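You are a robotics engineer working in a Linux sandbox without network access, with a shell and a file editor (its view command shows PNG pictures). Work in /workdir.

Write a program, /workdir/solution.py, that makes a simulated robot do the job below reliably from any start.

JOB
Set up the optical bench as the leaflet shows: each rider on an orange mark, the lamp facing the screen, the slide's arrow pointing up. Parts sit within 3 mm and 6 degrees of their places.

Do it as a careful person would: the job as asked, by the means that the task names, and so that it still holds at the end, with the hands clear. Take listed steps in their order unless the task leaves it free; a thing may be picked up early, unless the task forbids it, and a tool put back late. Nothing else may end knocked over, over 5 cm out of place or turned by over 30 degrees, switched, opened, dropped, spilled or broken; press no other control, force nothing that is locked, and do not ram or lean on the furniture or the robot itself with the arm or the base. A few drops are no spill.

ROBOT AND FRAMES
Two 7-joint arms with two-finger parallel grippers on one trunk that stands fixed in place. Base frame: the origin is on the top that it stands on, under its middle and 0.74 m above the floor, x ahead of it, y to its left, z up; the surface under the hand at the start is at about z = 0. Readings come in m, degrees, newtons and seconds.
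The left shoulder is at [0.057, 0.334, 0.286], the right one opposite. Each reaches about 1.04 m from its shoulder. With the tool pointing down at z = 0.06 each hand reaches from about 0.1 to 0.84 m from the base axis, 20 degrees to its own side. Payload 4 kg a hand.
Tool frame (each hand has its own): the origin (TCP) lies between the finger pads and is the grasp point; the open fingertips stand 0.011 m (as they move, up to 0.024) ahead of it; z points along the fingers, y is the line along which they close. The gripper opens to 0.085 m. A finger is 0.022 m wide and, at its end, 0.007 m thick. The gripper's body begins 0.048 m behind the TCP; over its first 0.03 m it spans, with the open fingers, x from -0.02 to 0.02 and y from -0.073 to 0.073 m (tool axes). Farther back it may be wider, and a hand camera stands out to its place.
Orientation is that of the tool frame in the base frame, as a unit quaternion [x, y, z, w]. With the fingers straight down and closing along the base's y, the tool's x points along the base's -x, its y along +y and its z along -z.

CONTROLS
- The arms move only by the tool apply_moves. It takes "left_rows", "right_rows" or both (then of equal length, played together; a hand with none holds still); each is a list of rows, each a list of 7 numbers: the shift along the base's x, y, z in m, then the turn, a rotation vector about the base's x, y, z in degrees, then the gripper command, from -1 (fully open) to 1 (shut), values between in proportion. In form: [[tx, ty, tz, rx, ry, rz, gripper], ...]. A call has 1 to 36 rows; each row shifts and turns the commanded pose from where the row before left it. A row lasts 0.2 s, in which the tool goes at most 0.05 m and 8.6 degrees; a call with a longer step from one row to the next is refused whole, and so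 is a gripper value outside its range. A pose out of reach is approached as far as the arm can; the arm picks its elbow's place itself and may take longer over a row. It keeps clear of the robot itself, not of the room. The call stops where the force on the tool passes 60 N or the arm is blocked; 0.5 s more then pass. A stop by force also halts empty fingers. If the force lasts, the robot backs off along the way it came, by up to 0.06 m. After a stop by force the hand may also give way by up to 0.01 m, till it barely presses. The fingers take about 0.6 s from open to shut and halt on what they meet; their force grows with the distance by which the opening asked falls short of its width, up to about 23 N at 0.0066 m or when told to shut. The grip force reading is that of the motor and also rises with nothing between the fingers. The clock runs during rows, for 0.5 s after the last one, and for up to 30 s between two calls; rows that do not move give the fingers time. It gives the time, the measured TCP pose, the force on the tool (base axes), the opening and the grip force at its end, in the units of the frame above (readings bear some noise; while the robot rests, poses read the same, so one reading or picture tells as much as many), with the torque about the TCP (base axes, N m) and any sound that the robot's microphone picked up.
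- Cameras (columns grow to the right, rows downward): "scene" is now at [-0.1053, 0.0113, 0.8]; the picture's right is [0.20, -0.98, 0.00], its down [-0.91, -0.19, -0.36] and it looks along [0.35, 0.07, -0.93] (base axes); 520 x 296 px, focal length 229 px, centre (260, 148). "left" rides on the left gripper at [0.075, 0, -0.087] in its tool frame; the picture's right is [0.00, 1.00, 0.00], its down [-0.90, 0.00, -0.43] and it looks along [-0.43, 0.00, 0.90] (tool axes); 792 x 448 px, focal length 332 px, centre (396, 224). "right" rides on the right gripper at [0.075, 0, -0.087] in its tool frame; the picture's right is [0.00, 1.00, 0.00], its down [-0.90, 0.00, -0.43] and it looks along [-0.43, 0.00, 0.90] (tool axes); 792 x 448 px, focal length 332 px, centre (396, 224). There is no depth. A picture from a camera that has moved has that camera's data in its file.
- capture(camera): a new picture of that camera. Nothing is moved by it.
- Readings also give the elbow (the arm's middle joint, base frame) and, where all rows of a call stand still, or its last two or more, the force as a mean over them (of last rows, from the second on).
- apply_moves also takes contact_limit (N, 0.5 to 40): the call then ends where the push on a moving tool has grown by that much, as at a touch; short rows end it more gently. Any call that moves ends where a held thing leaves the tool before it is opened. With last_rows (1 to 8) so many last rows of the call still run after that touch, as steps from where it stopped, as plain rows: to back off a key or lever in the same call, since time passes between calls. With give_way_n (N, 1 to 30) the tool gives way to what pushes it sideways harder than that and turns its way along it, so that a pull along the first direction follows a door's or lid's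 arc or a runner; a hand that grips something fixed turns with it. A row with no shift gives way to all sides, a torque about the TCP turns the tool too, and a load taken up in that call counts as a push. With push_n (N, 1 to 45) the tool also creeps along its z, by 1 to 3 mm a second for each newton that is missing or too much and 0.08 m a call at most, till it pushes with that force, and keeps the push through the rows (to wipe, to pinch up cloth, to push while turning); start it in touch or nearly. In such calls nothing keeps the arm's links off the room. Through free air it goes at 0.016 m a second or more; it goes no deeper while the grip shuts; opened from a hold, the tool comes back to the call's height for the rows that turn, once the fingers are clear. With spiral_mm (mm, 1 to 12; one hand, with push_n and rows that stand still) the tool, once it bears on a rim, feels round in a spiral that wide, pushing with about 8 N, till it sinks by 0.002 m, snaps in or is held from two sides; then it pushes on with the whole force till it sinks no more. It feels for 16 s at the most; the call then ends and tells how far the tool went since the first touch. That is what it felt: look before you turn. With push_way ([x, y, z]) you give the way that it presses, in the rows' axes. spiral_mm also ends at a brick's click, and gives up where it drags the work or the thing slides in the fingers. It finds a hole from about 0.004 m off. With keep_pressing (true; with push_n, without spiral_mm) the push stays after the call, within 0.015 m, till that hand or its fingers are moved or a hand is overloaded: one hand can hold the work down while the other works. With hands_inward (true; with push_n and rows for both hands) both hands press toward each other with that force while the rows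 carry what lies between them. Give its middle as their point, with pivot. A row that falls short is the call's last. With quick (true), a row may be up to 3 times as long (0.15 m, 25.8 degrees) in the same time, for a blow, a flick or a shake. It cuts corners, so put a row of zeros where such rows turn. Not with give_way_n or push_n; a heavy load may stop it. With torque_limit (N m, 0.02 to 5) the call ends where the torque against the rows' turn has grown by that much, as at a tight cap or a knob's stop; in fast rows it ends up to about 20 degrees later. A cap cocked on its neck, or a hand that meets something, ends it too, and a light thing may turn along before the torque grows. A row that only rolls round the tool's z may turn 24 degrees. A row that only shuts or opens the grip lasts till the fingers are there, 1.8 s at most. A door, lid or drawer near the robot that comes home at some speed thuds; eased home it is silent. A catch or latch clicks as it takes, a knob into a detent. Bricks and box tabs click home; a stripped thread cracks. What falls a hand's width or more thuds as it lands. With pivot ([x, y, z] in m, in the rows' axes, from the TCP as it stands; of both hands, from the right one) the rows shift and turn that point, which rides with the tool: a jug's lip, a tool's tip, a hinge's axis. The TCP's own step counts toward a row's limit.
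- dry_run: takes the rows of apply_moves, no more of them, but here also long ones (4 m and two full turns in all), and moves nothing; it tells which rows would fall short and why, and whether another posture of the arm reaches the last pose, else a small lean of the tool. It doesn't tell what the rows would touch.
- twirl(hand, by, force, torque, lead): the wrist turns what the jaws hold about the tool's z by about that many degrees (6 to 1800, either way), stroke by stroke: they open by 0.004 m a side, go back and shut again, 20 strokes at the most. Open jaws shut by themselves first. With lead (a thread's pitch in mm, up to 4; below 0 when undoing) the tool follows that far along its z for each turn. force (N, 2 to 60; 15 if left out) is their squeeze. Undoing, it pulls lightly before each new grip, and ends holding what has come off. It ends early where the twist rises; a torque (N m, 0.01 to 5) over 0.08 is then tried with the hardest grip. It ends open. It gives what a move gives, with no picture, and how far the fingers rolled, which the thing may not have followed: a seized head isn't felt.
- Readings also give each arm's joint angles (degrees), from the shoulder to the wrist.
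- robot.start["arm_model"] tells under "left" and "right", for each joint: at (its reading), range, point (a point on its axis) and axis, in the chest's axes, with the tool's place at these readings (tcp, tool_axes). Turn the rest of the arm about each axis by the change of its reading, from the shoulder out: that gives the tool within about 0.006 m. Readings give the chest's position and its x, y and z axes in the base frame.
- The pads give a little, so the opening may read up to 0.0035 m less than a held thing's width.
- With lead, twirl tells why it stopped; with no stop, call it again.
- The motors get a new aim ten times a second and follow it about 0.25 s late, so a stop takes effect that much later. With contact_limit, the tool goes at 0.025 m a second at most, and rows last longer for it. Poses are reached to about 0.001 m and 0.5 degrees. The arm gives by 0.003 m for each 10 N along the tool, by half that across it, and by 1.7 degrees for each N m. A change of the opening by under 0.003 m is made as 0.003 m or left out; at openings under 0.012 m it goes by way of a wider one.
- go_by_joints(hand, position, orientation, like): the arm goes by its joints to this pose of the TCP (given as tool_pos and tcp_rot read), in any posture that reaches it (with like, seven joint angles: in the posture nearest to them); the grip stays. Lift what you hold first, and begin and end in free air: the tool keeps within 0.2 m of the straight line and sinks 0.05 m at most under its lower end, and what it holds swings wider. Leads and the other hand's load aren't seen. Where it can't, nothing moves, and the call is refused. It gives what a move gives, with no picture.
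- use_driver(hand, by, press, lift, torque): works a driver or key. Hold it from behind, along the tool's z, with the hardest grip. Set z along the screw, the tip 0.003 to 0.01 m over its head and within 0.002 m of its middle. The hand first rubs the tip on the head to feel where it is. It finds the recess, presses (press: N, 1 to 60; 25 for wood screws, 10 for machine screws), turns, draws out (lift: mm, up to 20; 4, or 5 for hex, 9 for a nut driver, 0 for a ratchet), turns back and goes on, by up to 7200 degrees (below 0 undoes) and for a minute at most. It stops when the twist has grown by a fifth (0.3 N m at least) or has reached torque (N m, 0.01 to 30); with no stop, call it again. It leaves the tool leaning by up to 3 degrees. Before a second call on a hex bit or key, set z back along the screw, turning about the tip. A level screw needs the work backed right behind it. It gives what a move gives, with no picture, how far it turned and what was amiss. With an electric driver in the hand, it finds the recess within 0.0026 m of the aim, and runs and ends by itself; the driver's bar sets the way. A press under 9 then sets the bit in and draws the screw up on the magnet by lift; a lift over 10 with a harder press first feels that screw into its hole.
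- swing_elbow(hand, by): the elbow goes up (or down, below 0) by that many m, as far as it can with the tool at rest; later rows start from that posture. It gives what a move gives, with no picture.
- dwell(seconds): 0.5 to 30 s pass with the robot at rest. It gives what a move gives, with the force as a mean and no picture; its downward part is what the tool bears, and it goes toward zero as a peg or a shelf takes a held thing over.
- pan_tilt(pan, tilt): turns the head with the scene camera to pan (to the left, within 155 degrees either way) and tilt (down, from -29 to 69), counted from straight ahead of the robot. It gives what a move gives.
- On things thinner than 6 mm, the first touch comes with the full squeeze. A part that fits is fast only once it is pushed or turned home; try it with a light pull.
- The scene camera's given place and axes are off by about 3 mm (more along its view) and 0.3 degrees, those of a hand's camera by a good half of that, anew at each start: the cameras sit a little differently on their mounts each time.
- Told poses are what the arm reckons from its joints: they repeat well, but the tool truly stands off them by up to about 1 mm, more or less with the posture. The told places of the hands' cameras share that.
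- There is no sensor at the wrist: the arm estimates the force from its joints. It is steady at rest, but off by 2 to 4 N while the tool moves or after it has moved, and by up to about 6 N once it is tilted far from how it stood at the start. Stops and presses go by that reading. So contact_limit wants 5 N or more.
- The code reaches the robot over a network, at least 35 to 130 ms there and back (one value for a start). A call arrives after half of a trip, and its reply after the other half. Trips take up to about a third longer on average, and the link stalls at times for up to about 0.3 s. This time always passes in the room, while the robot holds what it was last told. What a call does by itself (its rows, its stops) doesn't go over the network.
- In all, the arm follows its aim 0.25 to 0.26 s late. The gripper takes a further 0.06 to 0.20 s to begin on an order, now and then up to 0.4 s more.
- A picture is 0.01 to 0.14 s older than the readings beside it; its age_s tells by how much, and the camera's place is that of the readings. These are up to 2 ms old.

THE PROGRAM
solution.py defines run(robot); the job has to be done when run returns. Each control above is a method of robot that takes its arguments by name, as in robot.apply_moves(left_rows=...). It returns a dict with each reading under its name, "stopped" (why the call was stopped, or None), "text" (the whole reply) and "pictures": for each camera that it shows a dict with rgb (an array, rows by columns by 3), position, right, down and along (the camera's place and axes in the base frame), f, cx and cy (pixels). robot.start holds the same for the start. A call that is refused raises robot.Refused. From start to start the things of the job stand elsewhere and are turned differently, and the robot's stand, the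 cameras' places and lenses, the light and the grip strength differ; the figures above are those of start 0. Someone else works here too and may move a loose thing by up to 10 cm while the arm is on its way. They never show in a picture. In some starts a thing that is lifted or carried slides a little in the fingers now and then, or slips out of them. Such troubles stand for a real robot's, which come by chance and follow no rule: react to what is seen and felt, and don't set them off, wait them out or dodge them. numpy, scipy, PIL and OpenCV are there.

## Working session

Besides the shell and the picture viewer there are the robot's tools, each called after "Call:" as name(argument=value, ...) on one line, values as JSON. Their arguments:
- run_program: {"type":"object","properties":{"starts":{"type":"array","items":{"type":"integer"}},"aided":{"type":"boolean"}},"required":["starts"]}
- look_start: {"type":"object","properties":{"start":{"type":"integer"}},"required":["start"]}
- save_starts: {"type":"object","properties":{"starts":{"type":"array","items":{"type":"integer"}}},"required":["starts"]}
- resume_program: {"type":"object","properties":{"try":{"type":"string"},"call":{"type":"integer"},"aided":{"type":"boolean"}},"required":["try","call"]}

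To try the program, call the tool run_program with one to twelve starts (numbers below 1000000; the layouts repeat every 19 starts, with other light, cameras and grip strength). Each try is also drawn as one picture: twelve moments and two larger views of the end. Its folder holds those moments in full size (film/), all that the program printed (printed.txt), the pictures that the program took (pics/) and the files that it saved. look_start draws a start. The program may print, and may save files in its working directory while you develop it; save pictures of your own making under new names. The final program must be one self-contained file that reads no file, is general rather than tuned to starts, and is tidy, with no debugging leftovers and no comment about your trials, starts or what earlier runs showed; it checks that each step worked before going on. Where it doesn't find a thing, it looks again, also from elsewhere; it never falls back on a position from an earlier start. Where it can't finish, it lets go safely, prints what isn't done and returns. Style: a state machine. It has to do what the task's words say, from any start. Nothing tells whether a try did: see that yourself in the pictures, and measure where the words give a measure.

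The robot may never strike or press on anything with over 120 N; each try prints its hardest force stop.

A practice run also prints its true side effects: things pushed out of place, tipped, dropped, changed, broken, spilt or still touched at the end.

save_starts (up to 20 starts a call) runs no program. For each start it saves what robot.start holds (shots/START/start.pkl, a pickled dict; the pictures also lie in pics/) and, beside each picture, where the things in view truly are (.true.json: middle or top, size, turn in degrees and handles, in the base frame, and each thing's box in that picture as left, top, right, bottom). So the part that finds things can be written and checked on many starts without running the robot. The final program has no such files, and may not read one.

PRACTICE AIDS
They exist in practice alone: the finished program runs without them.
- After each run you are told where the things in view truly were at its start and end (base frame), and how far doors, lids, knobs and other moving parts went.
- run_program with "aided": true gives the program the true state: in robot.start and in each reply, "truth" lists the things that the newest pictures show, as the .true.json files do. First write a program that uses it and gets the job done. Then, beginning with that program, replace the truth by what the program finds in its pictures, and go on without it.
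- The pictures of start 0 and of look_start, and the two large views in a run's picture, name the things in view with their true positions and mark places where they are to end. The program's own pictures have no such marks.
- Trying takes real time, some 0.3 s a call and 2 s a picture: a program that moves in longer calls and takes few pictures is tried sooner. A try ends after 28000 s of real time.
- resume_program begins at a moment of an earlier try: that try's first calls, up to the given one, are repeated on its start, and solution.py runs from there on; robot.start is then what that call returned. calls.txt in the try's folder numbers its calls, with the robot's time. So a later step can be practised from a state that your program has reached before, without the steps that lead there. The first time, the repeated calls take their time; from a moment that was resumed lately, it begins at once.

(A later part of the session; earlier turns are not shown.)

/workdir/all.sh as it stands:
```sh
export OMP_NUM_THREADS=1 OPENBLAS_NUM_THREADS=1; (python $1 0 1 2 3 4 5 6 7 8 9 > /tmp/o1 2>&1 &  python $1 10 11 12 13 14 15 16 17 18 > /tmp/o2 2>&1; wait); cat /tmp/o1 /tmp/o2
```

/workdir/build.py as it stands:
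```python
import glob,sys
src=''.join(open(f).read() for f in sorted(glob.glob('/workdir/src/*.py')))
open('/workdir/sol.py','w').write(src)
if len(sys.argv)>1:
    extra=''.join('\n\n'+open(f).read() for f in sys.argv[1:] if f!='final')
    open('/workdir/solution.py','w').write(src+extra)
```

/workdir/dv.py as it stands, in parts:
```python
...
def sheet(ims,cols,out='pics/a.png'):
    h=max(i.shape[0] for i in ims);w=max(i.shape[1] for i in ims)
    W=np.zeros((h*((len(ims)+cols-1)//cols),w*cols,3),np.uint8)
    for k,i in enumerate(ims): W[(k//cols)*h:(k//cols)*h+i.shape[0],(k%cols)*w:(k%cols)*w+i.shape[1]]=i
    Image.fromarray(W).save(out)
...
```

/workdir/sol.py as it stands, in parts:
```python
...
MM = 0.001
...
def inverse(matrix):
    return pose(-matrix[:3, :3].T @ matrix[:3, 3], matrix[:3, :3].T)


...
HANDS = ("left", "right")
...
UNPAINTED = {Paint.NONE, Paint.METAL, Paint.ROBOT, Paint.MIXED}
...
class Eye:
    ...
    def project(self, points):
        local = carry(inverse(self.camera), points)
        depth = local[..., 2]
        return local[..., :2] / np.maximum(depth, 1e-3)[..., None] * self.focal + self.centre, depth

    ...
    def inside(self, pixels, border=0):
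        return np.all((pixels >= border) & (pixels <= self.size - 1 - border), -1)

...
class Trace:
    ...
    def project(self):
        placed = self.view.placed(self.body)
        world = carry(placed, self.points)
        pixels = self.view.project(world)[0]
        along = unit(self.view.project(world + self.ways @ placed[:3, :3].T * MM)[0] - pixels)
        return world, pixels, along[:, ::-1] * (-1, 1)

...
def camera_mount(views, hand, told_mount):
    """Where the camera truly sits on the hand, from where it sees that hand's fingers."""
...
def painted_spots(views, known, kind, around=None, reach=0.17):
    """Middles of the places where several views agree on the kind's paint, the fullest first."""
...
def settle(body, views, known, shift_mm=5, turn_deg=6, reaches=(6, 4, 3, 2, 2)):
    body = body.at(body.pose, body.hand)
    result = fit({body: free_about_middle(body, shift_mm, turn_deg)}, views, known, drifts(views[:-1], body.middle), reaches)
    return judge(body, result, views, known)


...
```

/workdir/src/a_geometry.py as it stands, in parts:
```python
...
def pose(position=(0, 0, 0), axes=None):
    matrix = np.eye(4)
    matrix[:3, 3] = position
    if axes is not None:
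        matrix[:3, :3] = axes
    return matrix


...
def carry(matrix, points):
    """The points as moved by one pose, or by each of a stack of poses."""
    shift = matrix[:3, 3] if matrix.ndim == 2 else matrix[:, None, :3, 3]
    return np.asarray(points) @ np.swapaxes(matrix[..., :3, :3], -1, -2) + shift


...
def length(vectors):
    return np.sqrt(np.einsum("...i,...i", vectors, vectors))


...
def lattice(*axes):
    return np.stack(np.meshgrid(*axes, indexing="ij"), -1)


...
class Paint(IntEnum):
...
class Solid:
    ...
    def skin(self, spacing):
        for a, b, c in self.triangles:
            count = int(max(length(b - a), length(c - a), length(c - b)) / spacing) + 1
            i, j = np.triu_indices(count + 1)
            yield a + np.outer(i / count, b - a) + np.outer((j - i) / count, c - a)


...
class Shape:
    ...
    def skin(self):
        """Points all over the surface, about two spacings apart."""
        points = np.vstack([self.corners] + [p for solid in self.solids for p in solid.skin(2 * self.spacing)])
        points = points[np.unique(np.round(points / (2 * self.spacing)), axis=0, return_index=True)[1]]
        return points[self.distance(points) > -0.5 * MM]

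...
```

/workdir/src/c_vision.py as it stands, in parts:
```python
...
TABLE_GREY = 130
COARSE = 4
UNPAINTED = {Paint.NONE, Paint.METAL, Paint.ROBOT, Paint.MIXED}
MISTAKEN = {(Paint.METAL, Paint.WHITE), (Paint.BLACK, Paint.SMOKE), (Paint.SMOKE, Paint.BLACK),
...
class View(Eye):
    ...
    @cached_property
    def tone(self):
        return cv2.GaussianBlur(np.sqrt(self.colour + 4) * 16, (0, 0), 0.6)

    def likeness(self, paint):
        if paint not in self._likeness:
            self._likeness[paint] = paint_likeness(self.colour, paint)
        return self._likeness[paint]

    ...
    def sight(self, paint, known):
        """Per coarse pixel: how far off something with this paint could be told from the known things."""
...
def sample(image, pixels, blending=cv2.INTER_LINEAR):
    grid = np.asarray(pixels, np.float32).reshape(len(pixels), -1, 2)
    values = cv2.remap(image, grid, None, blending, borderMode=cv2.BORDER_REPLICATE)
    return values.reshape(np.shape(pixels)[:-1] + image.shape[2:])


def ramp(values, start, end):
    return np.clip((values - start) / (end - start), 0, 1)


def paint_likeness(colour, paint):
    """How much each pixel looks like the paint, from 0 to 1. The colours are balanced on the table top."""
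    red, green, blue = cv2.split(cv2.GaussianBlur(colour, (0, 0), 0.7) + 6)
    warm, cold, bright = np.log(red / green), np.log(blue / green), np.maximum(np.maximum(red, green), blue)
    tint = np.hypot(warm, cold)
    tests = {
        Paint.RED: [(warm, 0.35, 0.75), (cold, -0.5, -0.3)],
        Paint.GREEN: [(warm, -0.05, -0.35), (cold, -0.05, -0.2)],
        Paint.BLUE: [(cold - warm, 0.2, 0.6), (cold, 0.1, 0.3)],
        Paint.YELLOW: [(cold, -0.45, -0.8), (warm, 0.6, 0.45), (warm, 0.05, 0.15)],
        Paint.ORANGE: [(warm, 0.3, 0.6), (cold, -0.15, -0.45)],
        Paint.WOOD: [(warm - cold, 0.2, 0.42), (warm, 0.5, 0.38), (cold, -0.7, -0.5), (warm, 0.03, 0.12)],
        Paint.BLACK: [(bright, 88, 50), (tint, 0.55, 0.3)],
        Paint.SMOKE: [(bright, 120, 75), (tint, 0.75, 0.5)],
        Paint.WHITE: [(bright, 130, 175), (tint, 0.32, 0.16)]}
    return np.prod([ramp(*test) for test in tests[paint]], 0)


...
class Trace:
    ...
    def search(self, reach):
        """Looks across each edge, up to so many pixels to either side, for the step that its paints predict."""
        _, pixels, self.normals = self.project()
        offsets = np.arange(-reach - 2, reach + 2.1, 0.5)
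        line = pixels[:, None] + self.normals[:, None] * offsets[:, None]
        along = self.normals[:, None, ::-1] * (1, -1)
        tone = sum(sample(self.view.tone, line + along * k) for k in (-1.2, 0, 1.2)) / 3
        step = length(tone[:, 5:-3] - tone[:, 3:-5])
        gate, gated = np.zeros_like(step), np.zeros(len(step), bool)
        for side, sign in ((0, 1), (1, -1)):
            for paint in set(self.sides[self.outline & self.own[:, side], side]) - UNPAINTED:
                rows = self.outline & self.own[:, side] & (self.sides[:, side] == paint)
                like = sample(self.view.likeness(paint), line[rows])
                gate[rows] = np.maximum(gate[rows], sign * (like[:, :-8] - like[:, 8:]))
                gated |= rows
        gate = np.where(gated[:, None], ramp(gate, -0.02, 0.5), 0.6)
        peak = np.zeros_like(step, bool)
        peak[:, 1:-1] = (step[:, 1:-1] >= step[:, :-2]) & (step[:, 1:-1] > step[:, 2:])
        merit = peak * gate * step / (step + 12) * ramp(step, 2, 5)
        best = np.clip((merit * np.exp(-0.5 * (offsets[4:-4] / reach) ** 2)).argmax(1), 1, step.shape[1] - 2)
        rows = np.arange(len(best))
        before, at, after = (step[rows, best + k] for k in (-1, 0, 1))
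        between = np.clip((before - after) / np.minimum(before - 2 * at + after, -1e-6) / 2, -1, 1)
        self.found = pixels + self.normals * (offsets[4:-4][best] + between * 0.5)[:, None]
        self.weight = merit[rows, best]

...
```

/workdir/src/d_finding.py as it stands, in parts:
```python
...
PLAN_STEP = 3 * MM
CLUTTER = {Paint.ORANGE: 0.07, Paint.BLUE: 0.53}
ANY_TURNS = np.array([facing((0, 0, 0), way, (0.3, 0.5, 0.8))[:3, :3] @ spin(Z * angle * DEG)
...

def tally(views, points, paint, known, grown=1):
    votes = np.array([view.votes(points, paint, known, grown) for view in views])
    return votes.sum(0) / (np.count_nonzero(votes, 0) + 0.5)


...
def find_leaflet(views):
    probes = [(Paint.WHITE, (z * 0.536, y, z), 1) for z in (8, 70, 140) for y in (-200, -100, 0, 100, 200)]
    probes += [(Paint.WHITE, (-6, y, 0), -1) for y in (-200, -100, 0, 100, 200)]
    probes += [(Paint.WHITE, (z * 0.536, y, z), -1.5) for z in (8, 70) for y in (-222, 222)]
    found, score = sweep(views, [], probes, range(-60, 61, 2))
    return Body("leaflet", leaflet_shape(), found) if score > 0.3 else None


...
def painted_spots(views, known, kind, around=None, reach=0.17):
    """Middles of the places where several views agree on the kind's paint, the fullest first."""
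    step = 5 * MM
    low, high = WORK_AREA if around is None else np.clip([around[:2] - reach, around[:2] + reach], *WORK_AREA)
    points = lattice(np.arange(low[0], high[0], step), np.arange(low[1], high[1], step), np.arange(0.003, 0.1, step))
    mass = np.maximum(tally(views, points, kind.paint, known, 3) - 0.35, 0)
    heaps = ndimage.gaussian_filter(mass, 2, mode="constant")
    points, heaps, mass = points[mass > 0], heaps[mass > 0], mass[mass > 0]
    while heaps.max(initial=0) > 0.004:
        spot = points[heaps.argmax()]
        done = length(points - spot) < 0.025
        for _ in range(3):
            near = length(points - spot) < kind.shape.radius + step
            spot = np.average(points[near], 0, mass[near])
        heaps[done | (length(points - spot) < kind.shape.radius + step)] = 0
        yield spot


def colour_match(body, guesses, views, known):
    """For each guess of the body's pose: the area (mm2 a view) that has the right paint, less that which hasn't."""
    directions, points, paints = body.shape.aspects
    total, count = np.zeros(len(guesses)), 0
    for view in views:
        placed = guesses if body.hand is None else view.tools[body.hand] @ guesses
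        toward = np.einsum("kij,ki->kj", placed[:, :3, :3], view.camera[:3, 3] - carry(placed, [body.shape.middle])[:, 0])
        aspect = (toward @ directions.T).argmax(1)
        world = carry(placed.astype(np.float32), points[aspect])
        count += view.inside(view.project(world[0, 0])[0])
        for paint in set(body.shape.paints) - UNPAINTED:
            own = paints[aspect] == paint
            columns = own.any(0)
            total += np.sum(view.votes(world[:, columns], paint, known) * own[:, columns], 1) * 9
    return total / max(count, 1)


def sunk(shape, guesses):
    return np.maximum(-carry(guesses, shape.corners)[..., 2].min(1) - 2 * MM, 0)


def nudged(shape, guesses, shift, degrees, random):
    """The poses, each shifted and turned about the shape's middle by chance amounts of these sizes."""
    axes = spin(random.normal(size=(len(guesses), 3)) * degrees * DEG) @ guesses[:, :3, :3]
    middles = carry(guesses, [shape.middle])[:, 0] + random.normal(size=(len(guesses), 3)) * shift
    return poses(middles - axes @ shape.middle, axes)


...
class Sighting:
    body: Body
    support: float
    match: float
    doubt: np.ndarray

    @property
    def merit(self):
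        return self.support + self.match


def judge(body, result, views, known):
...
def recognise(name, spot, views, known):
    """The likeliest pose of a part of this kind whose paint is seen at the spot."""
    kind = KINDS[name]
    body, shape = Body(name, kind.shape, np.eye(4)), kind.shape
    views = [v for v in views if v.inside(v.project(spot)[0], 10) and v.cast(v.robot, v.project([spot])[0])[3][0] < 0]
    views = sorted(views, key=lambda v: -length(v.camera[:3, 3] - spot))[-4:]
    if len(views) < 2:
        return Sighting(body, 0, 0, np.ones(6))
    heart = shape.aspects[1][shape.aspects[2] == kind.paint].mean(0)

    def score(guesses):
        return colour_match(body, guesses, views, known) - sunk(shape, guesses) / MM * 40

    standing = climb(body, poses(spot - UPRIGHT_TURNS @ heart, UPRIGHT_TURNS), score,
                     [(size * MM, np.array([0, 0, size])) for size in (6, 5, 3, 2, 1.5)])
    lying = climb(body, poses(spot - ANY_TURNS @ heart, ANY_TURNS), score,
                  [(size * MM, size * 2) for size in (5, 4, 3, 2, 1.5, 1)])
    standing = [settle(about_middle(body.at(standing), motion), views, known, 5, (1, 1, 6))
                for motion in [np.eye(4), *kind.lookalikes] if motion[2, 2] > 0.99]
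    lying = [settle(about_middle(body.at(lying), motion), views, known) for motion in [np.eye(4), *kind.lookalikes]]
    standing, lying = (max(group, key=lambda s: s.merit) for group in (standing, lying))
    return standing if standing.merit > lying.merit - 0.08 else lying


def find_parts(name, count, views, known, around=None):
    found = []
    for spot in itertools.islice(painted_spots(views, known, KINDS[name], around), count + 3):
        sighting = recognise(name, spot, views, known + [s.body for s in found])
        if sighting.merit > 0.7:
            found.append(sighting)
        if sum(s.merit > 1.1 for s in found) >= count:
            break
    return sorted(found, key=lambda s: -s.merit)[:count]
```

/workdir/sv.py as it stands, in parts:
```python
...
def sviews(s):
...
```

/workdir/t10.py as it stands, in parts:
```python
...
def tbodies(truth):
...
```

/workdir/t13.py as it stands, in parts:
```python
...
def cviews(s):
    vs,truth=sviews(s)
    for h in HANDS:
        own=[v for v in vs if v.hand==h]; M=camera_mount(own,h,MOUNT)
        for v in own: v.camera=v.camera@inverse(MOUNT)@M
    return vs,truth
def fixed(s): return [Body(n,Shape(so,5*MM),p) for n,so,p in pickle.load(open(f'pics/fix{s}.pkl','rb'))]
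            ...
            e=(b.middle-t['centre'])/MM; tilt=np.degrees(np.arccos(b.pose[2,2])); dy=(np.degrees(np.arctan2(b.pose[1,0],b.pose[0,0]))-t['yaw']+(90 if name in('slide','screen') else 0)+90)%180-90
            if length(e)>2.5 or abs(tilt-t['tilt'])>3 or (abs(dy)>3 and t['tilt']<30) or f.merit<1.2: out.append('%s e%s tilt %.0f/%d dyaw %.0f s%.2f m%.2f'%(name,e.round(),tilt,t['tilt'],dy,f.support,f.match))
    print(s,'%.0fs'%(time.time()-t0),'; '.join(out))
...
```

```bash
cd /workdir && python - <<'E'
s=open('src/d_finding.py').read()
s=s.replace("for paint in set(body.shape.paints) - UNPAINTED:\n            own","for paint in set(np.unique(paints[np.unique(aspect)])) - UNPAINTED:\n            own")
open('src/d_finding.py','w').write(s)
E
python build.py; time bash all.sh t13.py
```

```text
0 17s lens e[-1.  0. -4.] tilt 69/70 dyaw -0 s0.83 m0.54; screen e[-259. -189.  -40.] tilt 97/0 dyaw -49 s0.00 m1.34; rider e[  1.  -2. -22.] tilt 175/0 dyaw -0 s0.66 m1.13; rider e[  1.  -1. -13.] tilt 0/0 dyaw 0 s0.80 m0.78; rider e[ 1. -1. -3.] tilt 1/0 dyaw 0 s0.69 m0.82; rider e[ -1.  -1. -12.] tilt 0/0 dyaw -0 s0.71 m0.73; slide e[ 1. -1. -1.] tilt 1/0 dyaw -0 s0.78 m0.26
1 17s frame e[ 0. -2. -2.] tilt 0/0 dyaw -1 s0.85 m0.72; clip e[-1. -2. -3.] tilt 0/0 dyaw -0 s0.93 m1.02; screen e[-287. -192.  -33.] tilt 111/0 dyaw -30 s0.00 m1.63; rider e[ 2.  0. -3.] tilt 1/0 dyaw 0 s0.93 m0.79; rider e[ 2.  1. -6.] tilt 0/0 dyaw 1 s0.92 m0.77; rider e[ 0.  1. -7.] tilt 1/0 dyaw 1 s0.93 m0.70; rider e[ 1.  0. -5.] tilt 0/0 dyaw 1 s0.78 m0.77; slide MISSING
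2 17s lamp e[ -8.  21. -16.] tilt 0/74 dyaw -1 s0.72 m1.31; lens e[-1. -1. -4.] tilt 0/0 dyaw 0 s0.87 m0.39; clip e[-1. -1. -3.] tilt 0/0 dyaw 0 s0.95 m1.00; screen e[-287. -157.  -34.] tilt 94/0 dyaw -70 s0.00 m2.32; rider e[ -1.   2. -17.] tilt 165/0 dyaw -2 s0.62 m1.20; rider e[-0.  2. -2.] tilt 0/0 dyaw -0 s0.91 m0.83; rider e[-1.  1. -4.] tilt 0/0 dyaw 0 s0.70 m0.83; slide e[-125. -497.    7.] tilt 170/0 dyaw 0 s0.32 m0.40
3 16s lamp e[  1.  23. -18.] tilt 1/73 dyaw -1 s0.84 m0.82; screen e[ 0. -1. -5.] tilt 1/0 dyaw -1 s0.90 m0.27; rider e[-0.  0. -5.] tilt 1/0 dyaw 0 s0.89 m0.82; rider e[-1. -0. -4.] tilt 1/0 dyaw -1 s0.89 m0.81; rider e[-1.  0. -4.] tilt 1/0 dyaw -1 s0.90 m0.77; slide e[-0. -2. -2.] tilt 1/0 dyaw -1 s0.79 m0.38
4 14s lamp e[-0. -1. -0.] tilt 90/90 dyaw -19 s0.81 m0.15; lens e[ 1. -1. -4.] tilt 0/0 dyaw -1 s0.88 m0.48; clip e[-1. -1. -3.] tilt 0/0 dyaw -0 s0.97 m1.08; screen e[-275. -207.  -31.] tilt 109/0 dyaw -61 s0.00 m2.24; rider e[ 2.  1. -8.] tilt 0/0 dyaw 0 s0.96 m0.81; rider e[ 1.  1. -3.] tilt 1/0 dyaw -0 s0.92 m0.81; rider e[ 0. -0. -6.] tilt 0/0 dyaw 0 s0.87 m0.84; rider e[  0.   1. -10.] tilt 1/0 dyaw 0 s0.80 m0.71; slide e[ 4.  1. -7.] tilt 2/0 dyaw 0 s0.85 m0.40
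5 18s lens e[-0. -1. -3.] tilt 63/64 dyaw 0 s0.88 m0.43; clip e[-2. -1. -3.] tilt 0/0 dyaw -0 s0.97 m1.06; screen e[-258.  160.  -36.] tilt 94/0 dyaw -46 s0.03 m2.41; rider e[-1.  0. -3.] tilt 1/0 dyaw 0 s0.92 m0.80; rider e[ -1.   1. -14.] tilt 0/0 dyaw -0 s0.88 m0.73; rider e[-2.  1. -4.] tilt 1/0 dyaw 1 s0.74 m0.81; rider e[-3.  1. -7.] tilt 1/0 dyaw 1 s0.88 m0.64; slide e[ 1.  1. -7.] tilt 0/0 dyaw 1 s0.76 m0.28
6 13s frame e[-0.  1. -3.] tilt 0/0 dyaw -0 s0.94 m0.59; lens e[-1.  0.  2.] tilt 89/93 dyaw 81 s0.82 m0.70; screen MISSING; rider e[-0. -1. -3.] tilt 0/0 dyaw 0 s0.86 m0.86; rider e[  1.   0. -14.] tilt 0/0 dyaw -0 s0.86 m0.75; rider e[-0. -0. -3.] tilt 1/0 dyaw -0 s0.91 m0.61; slide e[-246. -110.  -35.] tilt 85/0 dyaw -14 s0.25 m1.06
7 17s frame e[-1.  1. -3.] tilt 1/0 dyaw 1 s0.78 m0.59; lens e[ 1. -1. -5.] tilt 0/0 dyaw 0 s0.79 m0.36; clip e[-1. -2. -4.] tilt 0/0 dyaw 0 s0.85 m0.90; screen MISSING; rider e[ 0.  0. -4.] tilt 0/0 dyaw -0 s0.93 m0.83; rider e[ 0.  1. -5.] tilt 0/0 dyaw 0 s0.90 m0.66; rider e[ 1. -0. -8.] tilt 0/0 dyaw 1 s0.78 m0.75; slide e[ 2.  2. -7.] tilt 0/0 dyaw 0 s0.97 m0.47
8 15s lamp e[-1. -1. -3.] tilt 90/90 dyaw 78 s0.80 m0.10; frame e[-0. -1. -4.] tilt 0/0 dyaw -0 s0.86 m0.72; lens e[ 1. -2. -2.] tilt 93/93 dyaw 3 s0.91 m0.87; clip e[-1. -0. -2.] tilt 0/0 dyaw -0 s0.92 m1.15; screen e[-303. -242.  -41.] tilt 106/0 dyaw 67 s0.00 m1.39; rider e[ 1.  0. -4.] tilt 0/0 dyaw -1 s0.97 m0.81; rider e[ 1.  0. -3.] tilt 1/0 dyaw -1 s0.93 m0.85; rider e[ 0. -0. -3.] tilt 0/0 dyaw -0 s0.85 m0.82; rider e[-1.  0. -9.] tilt 0/0 dyaw -1 s0.79 m0.75; slide e[ 2.  1. -3.] tilt 1/0 dyaw -1 s0.82 m0.34
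9 15s lens e[ 0. -0. -3.] tilt 0/0 dyaw -1 s0.85 m0.34; clip e[-2. -0. -3.] tilt 0/0 dyaw -0 s0.96 m1.05; screen MISSING; rider e[ 1.  1. -4.] tilt 0/0 dyaw 1 s0.78 m0.77; rider e[ -1.   1. -10.] tilt 0/0 dyaw 1 s0.82 m0.72
10 17s lamp e[ 1. -1. -2.] tilt 1/0 dyaw -0 s0.85 m1.04; lens e[ 0. -2. -2.] tilt 93/93 dyaw 7 s0.88 m0.50; clip e[-1. -0. -3.] tilt 0/0 dyaw 0 s0.96 m1.02; screen e[-291. -245.  -37.] tilt 108/0 dyaw -39 s0.04 m0.97; rider e[-1.  2. -2.] tilt 0/0 dyaw 0 s0.90 m1.14; rider e[ 1.  2. -6.] tilt 1/0 dyaw 1 s0.87 m0.81; rider e[-1.  2. -8.] tilt 0/0 dyaw 0 s0.83 m0.80; slide e[ 2.  2. -6.] tilt 2/0 dyaw 0 s0.80 m0.31
11 16s frame e[-1. -1. -3.] tilt 0/0 dyaw 1 s0.92 m0.65; lens e[-1. -1. -3.] tilt 69/70 dyaw 0 s0.86 m0.48; screen e[-2.  1. -2.] tilt 0/0 dyaw 0 s0.92 m0.55; rider e[ 3.  2. -7.] tilt 0/0 dyaw 1 s0.88 m1.21; rider e[-1.  2. -7.] tilt 1/0 dyaw 1 s0.90 m0.83; rider e[  4.   4. -10.] tilt 1/0 dyaw 1 s0.93 m0.72; rider e[-1.  1. -5.] tilt 1/0 dyaw 0 s0.85 m0.73; slide e[  5.   5. -11.] tilt 0/0 dyaw 0 s0.95 m0.78
12 16s frame e[ 3. -1. -4.] tilt 1/0 dyaw 0 s0.85 m0.69; lens e[ 3. -2. -5.] tilt 0/0 dyaw 1 s0.86 m0.37; clip e[ 1. -2. -4.] tilt 0/0 dyaw 0 s0.90 m1.03; screen MISSING; rider e[-2. -0. -5.] tilt 1/0 dyaw -1 s0.90 m0.81; rider e[-2. -0. -2.] tilt 1/0 dyaw 0 s0.87 m0.76; slide e[ 1.  0. -2.] tilt 0/0 dyaw -0 s0.82 m0.27
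13 13s lens e[ 0. -3. -2.] tilt 93/93 dyaw -4 s0.84 m0.59; clip e[-0. -2. -2.] tilt 1/0 dyaw -0 s0.95 m1.00; screen MISSING; rider e[-2. -0. -4.] tilt 0/0 dyaw 0 s0.90 m0.80; rider e[-1.  1. -3.] tilt 1/0 dyaw 0 s0.91 m0.74; rider e[-1.  2. -8.] tilt 10/0 dyaw -0 s0.86 m0.73; slide e[-1.  0. -4.] tilt 0/0 dyaw -0 s0.82 m0.36
14 15s frame e[ 1.  0. -3.] tilt 1/0 dyaw 0 s0.87 m0.57; clip e[ 0.  0. -3.] tilt 0/0 dyaw -1 s0.96 m1.08; screen MISSING; rider e[ 1.  0. -5.] tilt 0/0 dyaw -0 s0.94 m0.76; rider e[ 0.  1. -3.] tilt 0/0 dyaw -0 s0.83 m0.81; rider e[ -2.   0. -14.] tilt 0/0 dyaw -0 s0.82 m0.64; slide e[ 1.  0. -2.] tilt 2/0 dyaw -1 s0.86 m0.31
15 16s frame e[-2. -0. -2.] tilt 0/0 dyaw -0 s0.89 m0.69; lens e[ 0. -1. -4.] tilt 0/0 dyaw -0 s0.86 m0.41; clip e[-2. -1. -4.] tilt 0/0 dyaw 0 s0.97 m1.05; screen MISSING; rider e[ 1. -1. -6.] tilt 1/0 dyaw -0 s0.93 m0.81; rider e[ 2.  0. -3.] tilt 1/0 dyaw 1 s0.89 m0.75; rider e[  2.   1. -14.] tilt 0/0 dyaw -0 s0.85 m0.73; slide e[ 4.  1. -5.] tilt 0/0 dyaw 0 s0.77 m0.31
16 17s frame e[-1. -1. -3.] tilt 0/0 dyaw 0 s0.88 m0.58; lens e[-0.  0. -4.] tilt 0/0 dyaw -1 s0.92 m0.49; clip e[-2. -1. -3.] tilt 0/0 dyaw 0 s0.88 m0.62; screen e[-403. -196.  -35.] tilt 112/0 dyaw -39 s0.00 m2.33; rider e[ 2.  3. -3.] tilt 0/0 dyaw 0 s0.96 m0.84; rider e[-0.  1. -3.] tilt 0/0 dyaw -0 s0.97 m0.76; rider e[ 2.  3. -4.] tilt 0/0 dyaw 0 s0.90 m0.78; rider e[ 1.  2. -5.] tilt 0/0 dyaw -0 s0.84 m0.80; slide e[-177. -623.  -32.] tilt 87/0 dyaw -69 s0.36 m0.53
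17 17s frame e[-0.  0. -2.] tilt 0/0 dyaw -0 s0.97 m0.61; lens e[ 0.  1. -4.] tilt 0/0 dyaw 0 s0.83 m0.42; clip e[ 0. -1. -3.] tilt 15/14 dyaw 0 s0.87 m0.68; screen e[   22. -1048.   -41.] tilt 89/0 dyaw -56 s0.05 m1.44; rider e[ 1.  1. -3.] tilt 1/0 dyaw 0 s0.91 m0.73; rider e[ 1.  3. -6.] tilt 1/0 dyaw -0 s0.96 m0.65; rider e[ -1.   4. -11.] tilt 0/0 dyaw 0 s0.77 m0.57; rider e[ -1.   1. -11.] tilt 0/0 dyaw 0 s0.68 m0.63; slide e[ 3.  3. -5.] tilt 0/0 dyaw 0 s0.72 m0.17
18 18s frame e[ 3. -1. -3.] tilt 90/90 dyaw -0 s0.95 m0.64; lens e[ 0.  1. -2.] tilt 88/93 dyaw 90 s0.72 m0.67; clip e[ 3. -2. -2.] tilt 1/0 dyaw -0 s0.85 m0.98; screen e[-220.  219.  -36.] tilt 64/0 dyaw -49 s0.00 m1.32; rider e[-1. -0. -4.] tilt 0/0 dyaw -0 s0.97 m0.81; rider e[-2. -1. -4.] tilt 0/0 dyaw -0 s0.80 m0.85; rider e[-2.  0. -5.] tilt 0/0 dyaw -0 s0.89 m0.73; slide MISSING
real	2m42.880s
user	5m2.907s
sys	0m2.831s
```

```bash
cd /workdir && cat > t14.py <<'E'
from t13 import *
import sol
res={}
for s in range(0,19,2):
  for g in (0.5,1.0,1.5,2.2):
    vs,truth=sviews(s)
    for v in vs: v.__dict__['tone']=cv2.GaussianBlur((np.float32((v.colour+4)/100)**np.float32(g)*100/np.float32(g)),(0,0),0.6)
    for h in HANDS:
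        own=[v for v in vs if v.hand==h]; M=camera_mount(own,h,MOUNT); res.setdefault((g,'mount'),[]).append((inverse(MOUNT)@M)[:3,3]/MM)
        for v in own: v.camera=v.camera@inverse(MOUNT)@M
    B=tbodies(truth)
    for b in B:
        if b.name in('rider','clip','frame','lens','screen','lamp'):
            use=[v for v in vs if v.inside(v.project(b.middle)[0],10)]
            f=settle(b,use,[o for o in B if o is not b],5,(1,1,6))
            res.setdefault((g,b.name),[]).append((f.body.middle-b.middle)/MM)
for k in sorted(res): print(k,len(res[k]),np.mean(res[k],0),np.std(res[k],0))
E
python t14.py
```

```text
(0.5, 'clip') 8 [-0.49 -1.06  0.01] [0.85 1.04 1.55]
(0.5, 'frame') 7 [ 0.07 -0.25 -1.49] [0.69 1.21 1.44]
(0.5, 'lamp') 4 [-0.11  0.15 -1.83] [0.47 0.79 0.89]
(0.5, 'lens') 4 [-0.72 -1.55 -1.26] [1.19 0.74 1.33]
(0.5, 'mount') 20 [0.19 0.21 0.69] [1.3  1.14 1.77]
(0.5, 'rider') 40 [ 0.1  -0.03 -4.32] [0.97 0.91 1.46]
(0.5, 'screen') 10 [ 0.71 -0.35 -1.68] [0.84 0.66 1.62]
(1.0, 'clip') 8 [-0.55 -0.97 -0.2 ] [0.78 1.01 1.42]
(1.0, 'frame') 7 [ 0.06 -0.24 -1.32] [0.61 1.21 1.23]
(1.0, 'lamp') 4 [-0.02  0.21 -1.75] [0.43 0.74 1.03]
(1.0, 'lens') 4 [-0.48 -1.47 -1.49] [1.07 0.75 1.14]
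(1.0, 'mount') 20 [0.19 0.21 0.67] [1.3  1.14 1.75]
(1.0, 'rider') 40 [ 0.08  0.02 -3.66] [0.91 0.87 1.17]
(1.0, 'screen') 10 [ 0.68 -0.34 -1.59] [0.86 0.67 1.69]
(1.5, 'clip') 8 [-0.47 -0.81 -0.38] [0.77 0.96 1.31]
(1.5, 'frame') 7 [ 0.06 -0.18 -1.13] [0.59 1.22 1.04]
(1.5, 'lamp') 4 [ 0.08  0.34 -1.57] [0.46 0.69 1.04]
(1.5, 'lens') 4 [-0.35 -1.25 -1.65] [1.05 0.83 0.95]
(1.5, 'mount') 20 [0.18 0.21 0.65] [1.3  1.15 1.74]
(1.5, 'rider') 40 [ 0.09  0.05 -3.04] [0.85 0.85 0.88]
(1.5, 'screen') 10 [ 0.68 -0.35 -1.51] [0.84 0.68 1.69]
(2.2, 'clip') 8 [-0.29 -0.68 -0.72] [0.72 0.92 1.11]
(2.2, 'frame') 7 [ 0.09 -0.1  -0.89] [0.53 1.27 0.83]
(2.2, 'lamp') 4 [ 0.22  0.52 -1.25] [0.5  0.65 1.13]
(2.2, 'lens') 4 [-0.02 -1.05 -1.87] [0.95 0.81 0.83]
(2.2, 'mount') 20 [0.18 0.19 0.64] [1.3  1.15 1.73]
(2.2, 'rider') 40 [ 0.15  0.11 -2.14] [0.79 0.82 0.65]
(2.2, 'screen') 10 [ 0.68 -0.36 -1.33] [0.82 0.68 1.73]
```

```bash
cd /workdir && python - <<'E'
s=open('src/c_vision.py').read()
s=s.replace('''    def tone(self):
        return cv2.GaussianBlur(np.sqrt(self.colour + 4) * 16, (0, 0), 0.6)
''','''    def light(self):
        """The picture in linear light, where a blurred edge is steepest at its true place."""
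        return cv2.GaussianBlur(((self.colour + 4) / 100) ** np.float32(GAMMA), (0, 0), 0.6)
''')
s=s.replace('''        tone = sum(sample(self.view.tone, line + along * k) for k in (-1.2, 0, 1.2)) / 3
        step = length(tone[:, 5:-3] - tone[:, 3:-5])
''','''        light = sum(sample(self.view.light, line + along * k) for k in (-1.2, 0, 1.2)) / 3
        tone = light ** (0.5 / GAMMA) * 160
        step, contrast = (length(values[:, 5:-3] - values[:, 3:-5]) for values in (light, tone))
''')
s=s.replace("merit = peak * gate * step / (step + 12) * ramp(step, 2, 5)","merit = peak * gate * contrast / (contrast + 12) * ramp(contrast, 2, 5)")
s=s.replace("np.minimum(before - 2 * at + after, -1e-6)","np.minimum(before - 2 * at + after, -1e-9)")
s=s.replace("COARSE = 4\n","GAMMA = 2.2\nCOARSE = 4\n")
s=s.replace('''        Paint.WHITE: [(bright, 130, 175), (tint, 0.32, 0.16)]}
''','''        Paint.MIXED: [(bright, 130, 175), (tint, 0.32, 0.16)]}
    if paint == Paint.WHITE:
        plain = (np.hypot(cv2.blur(warm, (5, 5)), cv2.blur(cold, (5, 5))) < 0.028) & (bright > 90) & (bright < 195)
        total, share = (cv2.blur(cv2.blur(np.float32(plain * v), (71, 71)), (71, 71)) for v in (bright, 1))
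        return ramp(bright - (total + 0.03 * 125) / (share + 0.03), 8, 32) * ramp(tint, 0.34, 0.18)
''')
s=s.replace("Paint.SMOKE: [(bright, 120, 75), (tint, 0.75, 0.5)]","Paint.SMOKE: [(bright, 125, 85), (blue, 85, 65), (tint, 0.75, 0.5)]")
open('src/c_vision.py','w').write(s)
s=open('src/d_finding.py').read()
s=s.replace("(Paint.WHITE, (z * 0.536","(Paint.MIXED, (z * 0.536").replace("(Paint.WHITE, (-6, y","(Paint.MIXED, (-6, y")
a=s.index('def sunk('); b=s.index('def nudged')
s=s[:a]+'''def unrest(shape, guesses, known):
    """How far each pose is from resting on the table, the rail, a board, or in a board's hole."""
    points = carry(guesses, shape.skin[::1 + len(shape.skin) // 200])
    floor = np.zeros(points.shape[:2])
    for body in (b for b in known if b.name in ("board", "rail")):
        local = carry(inverse(body.pose), points)
        for low, high in ((s.corners.min(0), s.corners.max(0)) for s in body.shape.solids[:2]):
            over = (np.abs(local[..., :2]) < high[:2] - 3 * MM).all(-1)
            floor = np.maximum(floor, over * high[2])
    lowest = carry(guesses, shape.corners)[..., 2].min(1)
    gap = np.abs(np.minimum((points[..., 2] - floor).min(1), lowest))
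    in_hole = (Paint.METAL in shape.paints) & (guesses[:, 2, 2] > 0.94) & floor.any(1)
    return np.maximum(np.where(in_hole, np.minimum(gap, np.abs(lowest - HOLE_FLOOR)), gap) - 2.5 * MM, 0)


'''+s[b:]
s=s.replace("CLUTTER = {","HOLE_FLOOR = 4 * MM\nCLUTTER = {")
s=s.replace("- sunk(shape, guesses) / MM * 40","- np.minimum(unrest(shape, guesses, known) / MM, 15) * 25")
s=s.replace('''    doubt: np.ndarray

    @property
    def merit(self):
        return self.support + self.match
''','''    doubt: np.ndarray
    unrest: float = 0

    @property
    def merit(self):
        return self.support + min(self.match, 2 * self.support) / 2 - min(self.unrest / MM, 12) / 30
''')
s=s.replace('''    standing, lying = (max(''','''    for sighting in standing + lying:
        sighting.unrest = unrest(shape, sighting.body.pose[None], known)[0]
    standing, lying = (max(''')
s=s.replace("lying.merit - 0.08","lying.merit - 0.05").replace("sighting.merit > 0.7:","sighting.merit > 0.55:").replace("s.merit > 1.1 for","s.merit > 0.85 for")
open('src/d_finding.py','w').write(s)
s=open('t13.py').read()
s=s.replace("length(e)>2.5","length(e)>4.5").replace("f.merit<1.2","f.merit<0.85")
open('t13.py','w').write(s)
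E
python build.py; time bash all.sh t13.py
```

```text
0 16s screen MISSING
1 18s lens e[1. 2. 0.] tilt 88/83 dyaw -2 s0.71 m0.61; screen MISSING; slide e[ 2.  1. -0.] tilt 0/0 dyaw 0 s0.67 m0.26
2 14s screen MISSING
3 14s screen MISSING
4 14s screen MISSING
5 15s screen MISSING
6 15s screen MISSING
7 16s 
8 15s screen MISSING
9 15s screen MISSING
10 17s screen MISSING
11 17s rider e[-0.  2. -5.] tilt 1/0 dyaw 1 s0.92 m0.70; rider e[-0.  2. -5.] tilt 0/0 dyaw 1 s0.88 m0.78; slide e[-0.  3. -4.] tilt 1/0 dyaw 0 s0.92 m0.77
12 14s lamp e[ 6. -0. -1.] tilt 14/2 dyaw 0 s0.82 m0.78; screen MISSING
13 15s screen MISSING
14 14s screen MISSING
15 16s screen MISSING
16 15s 
17 19s screen MISSING; slide e[ 1.  2. -1.] tilt 0/0 dyaw -1 s0.72 m0.14
18 16s screen MISSING
real	2m35.373s
user	4m54.058s
sys	0m3.396s
```

```bash
cd /workdir && cat > t15.py <<'E'
from t13 import *
ims=[]
for s in (0,5,17):
    vs,truth=cviews(s); known=fixed(s)
    for v in (vs[4],vs[5]):
        l=v.likeness(Paint.WHITE); ims.append(cv2.resize(np.uint8(np.clip(v.colour*0.6+np.dstack([l*0,l*120,l*120]),0,255)),None,fx=.9,fy=.9)[::-1,::-1])
    print([t['centre'] for t in truth if t['name'].endswith('screen')],list(itertools.islice(painted_spots(vs,known,KINDS['screen']),6)))
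sheet(ims,2)
E
python t15.py
```

```text
[[0.37, 0.314, 0.057]] [array([ 0.67, -0.28,  0.07]), array([ 0.68, -0.32,  0.07]), array([0.68, 0.63, 0.07]), array([0.68, 0.32, 0.07]), array([ 0.68, -0.56,  0.07]), array([0.67, 0.59, 0.07])]
[[0.385, 0.356, 0.057]] [array([ 0.68, -0.31,  0.07]), array([0.67, 0.56, 0.07]), array([0.68, 0.31, 0.07]), array([0.68, 0.63, 0.07]), array([ 0.32, -0.66,  0.08]), array([ 0.68, -0.28,  0.07])]
[[0.395, 0.404, 0.057]] [array([ 0.42, -0.62,  0.04]), array([ 0.37, -0.62,  0.04]), array([ 0.52, -0.61,  0.04]), array([ 0.45, -0.63,  0.04]), array([ 0.47, -0.59,  0.05]), array([ 0.4 , -0.6 ,  0.06])]
```

View /workdir/pics/a.png

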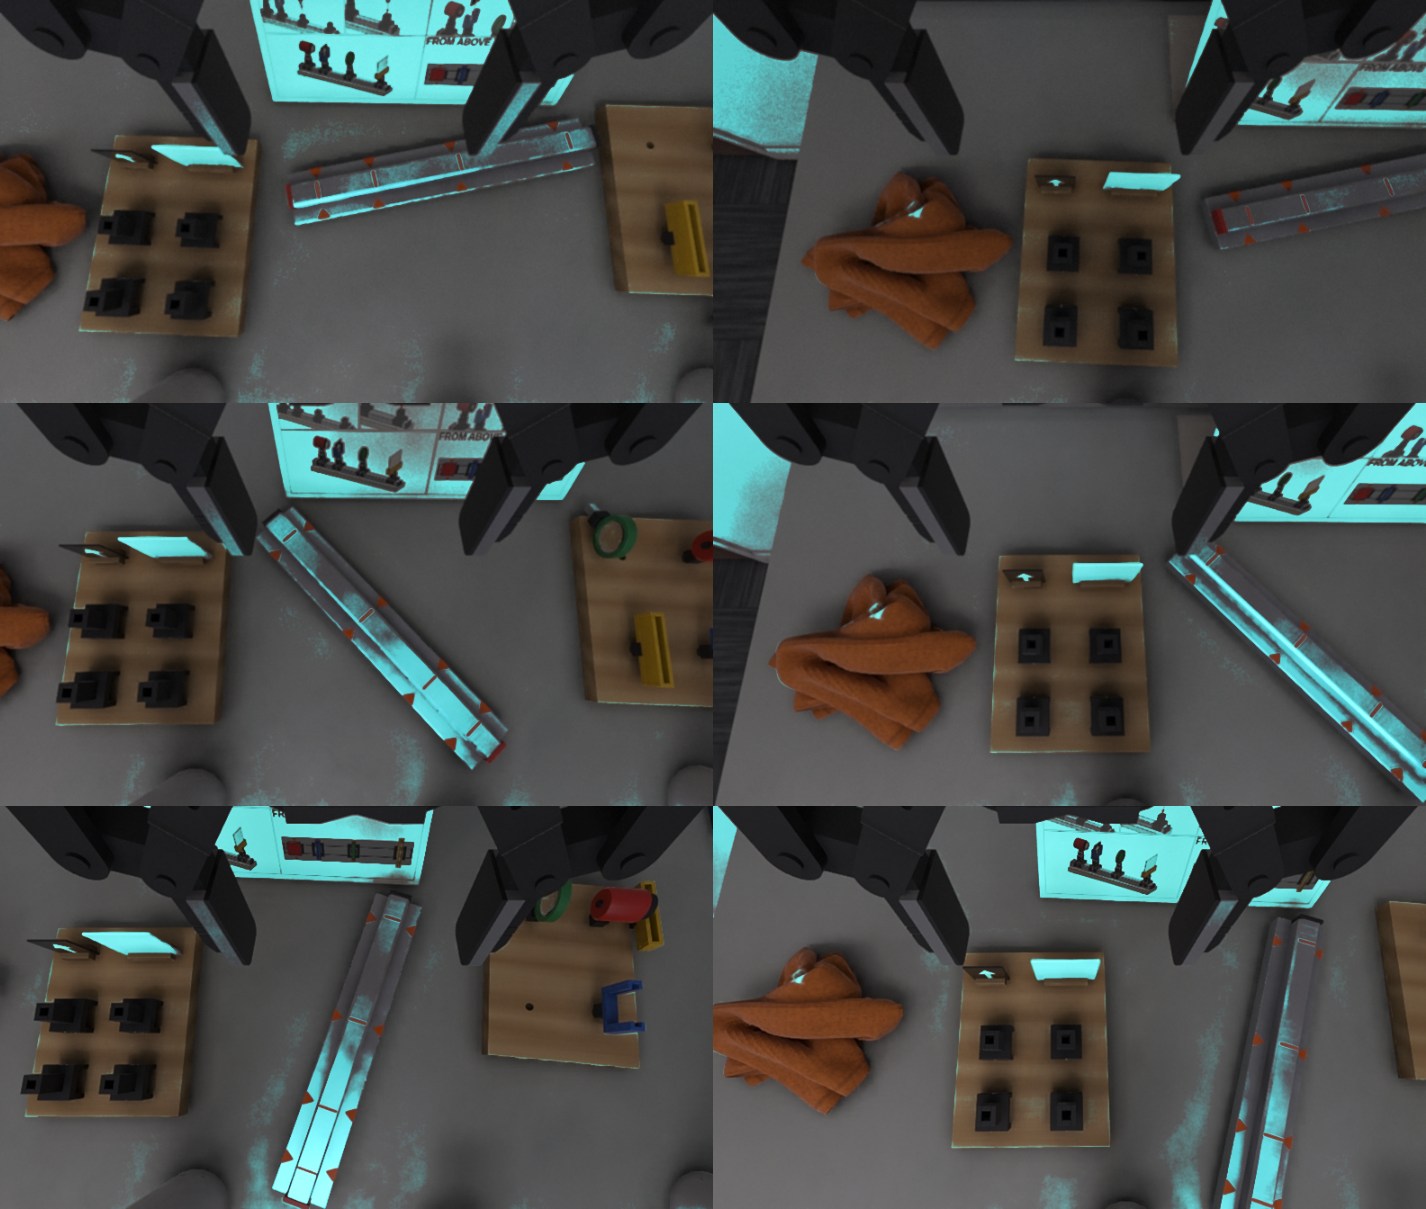

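```bash
cd /workdir && python - <<'E'
s=open('src/d_finding.py').read()
s=s.replace('''    heaps = ndimage.gaussian_filter(mass, 2, mode="constant")
''','''    heaps = ndimage.gaussian_filter(mass, 2, mode="constant")
    heaps -= 3 * ndimage.uniform_filter(heaps, (33, 33, 1), mode="nearest")
''')
s=s.replace("votes.sum(0) / (np.count_nonzero(votes, 0) + 0.5)","votes.sum(0) / np.maximum(np.count_nonzero(votes, 0) + 0.5, least)").replace("def tally(views, points, paint, known, grown=1):","def tally(views, points, paint, known, grown=1, least=1):")
s=s.replace("kind.paint, known, 3) - 0.35","kind.paint, known, 3, 2.5) - 0.35")
s=s.replace("Middles of the places where several views agree on the kind's paint, the fullest first.","Middles of the compact places where the views agree on the kind's paint, the fullest first.")
open('src/d_finding.py','w').write(s)
E
python build.py; time bash all.sh t13.py
```

```text
0 17s 
1 19s lens e[ 1.  2. -0.] tilt 88/83 dyaw -1 s0.71 m0.61; slide e[ 1.  1. -1.] tilt 0/0 dyaw 0 s0.68 m0.29
2 14s screen MISSING
3 15s 
4 15s 
5 19s slide e[-0.  0. -1.] tilt 1/0 dyaw 0 s0.69 m0.29
6 17s rider e[ 0. -1. -5.] tilt 0/0 dyaw -0 s0.97 m0.75
7 16s 
8 16s 
9 16s 
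10 18s 
11 17s screen e[-2.  2.  1.] tilt 4/0 dyaw 0 s0.84 m0.85; rider e[-1.  2. -5.] tilt 1/0 dyaw 1 s0.92 m0.70; rider e[-1.  2. -5.] tilt 0/0 dyaw 1 s0.87 m0.78; slide e[-1.  3. -4.] tilt 1/0 dyaw 0 s0.92 m0.77
12 20s slide e[ 1.  0. -0.] tilt 0/0 dyaw -0 s0.68 m0.31
13 15s 
14 15s 
15 16s 
16 16s 
17 20s slide e[ 1.  2. -1.] tilt 0/0 dyaw -1 s0.70 m0.15
18 16s 
real	2m49.105s
user	5m17.220s
sys	0m3.238s
```

```bash
cd /workdir && cat > t16.py <<'E'
from t13 import *
ims=[]
for s in range(19):
    vs,truth=sviews(s)
    P=lattice(np.arange(0.9,0.0,-0.005),np.arange(0.9,-0.95,-0.005),[0])[:,:,0]
    acc=0;w=1e-6
    for v in vs:
        px,d=v.project(P); ok=v.inside(px)&(d>0)&(sample(v.sight(Paint.RED,[]),px/COARSE,cv2.INTER_NEAREST)>0)
        acc=acc+sample(v.colour,px)*ok[...,None]; w=w+ok[...,None]
    im=np.uint8(np.clip(acc/w,0,255)).copy()
    for x in (0.6,0.7,0.8): im[int(round((0.9-x)/0.005)),::4]=(0,255,255)
    for y in (-0.6,-0.7,-0.8): im[::4,int(round((0.9-y)/0.005))]=(0,255,255)
    cv2.putText(im,str(s),(5,170),0,0.7,(255,255,0),2); ims.append(im)
sheet(ims,4)
E
python t16.py
```

```text
(no output)
```

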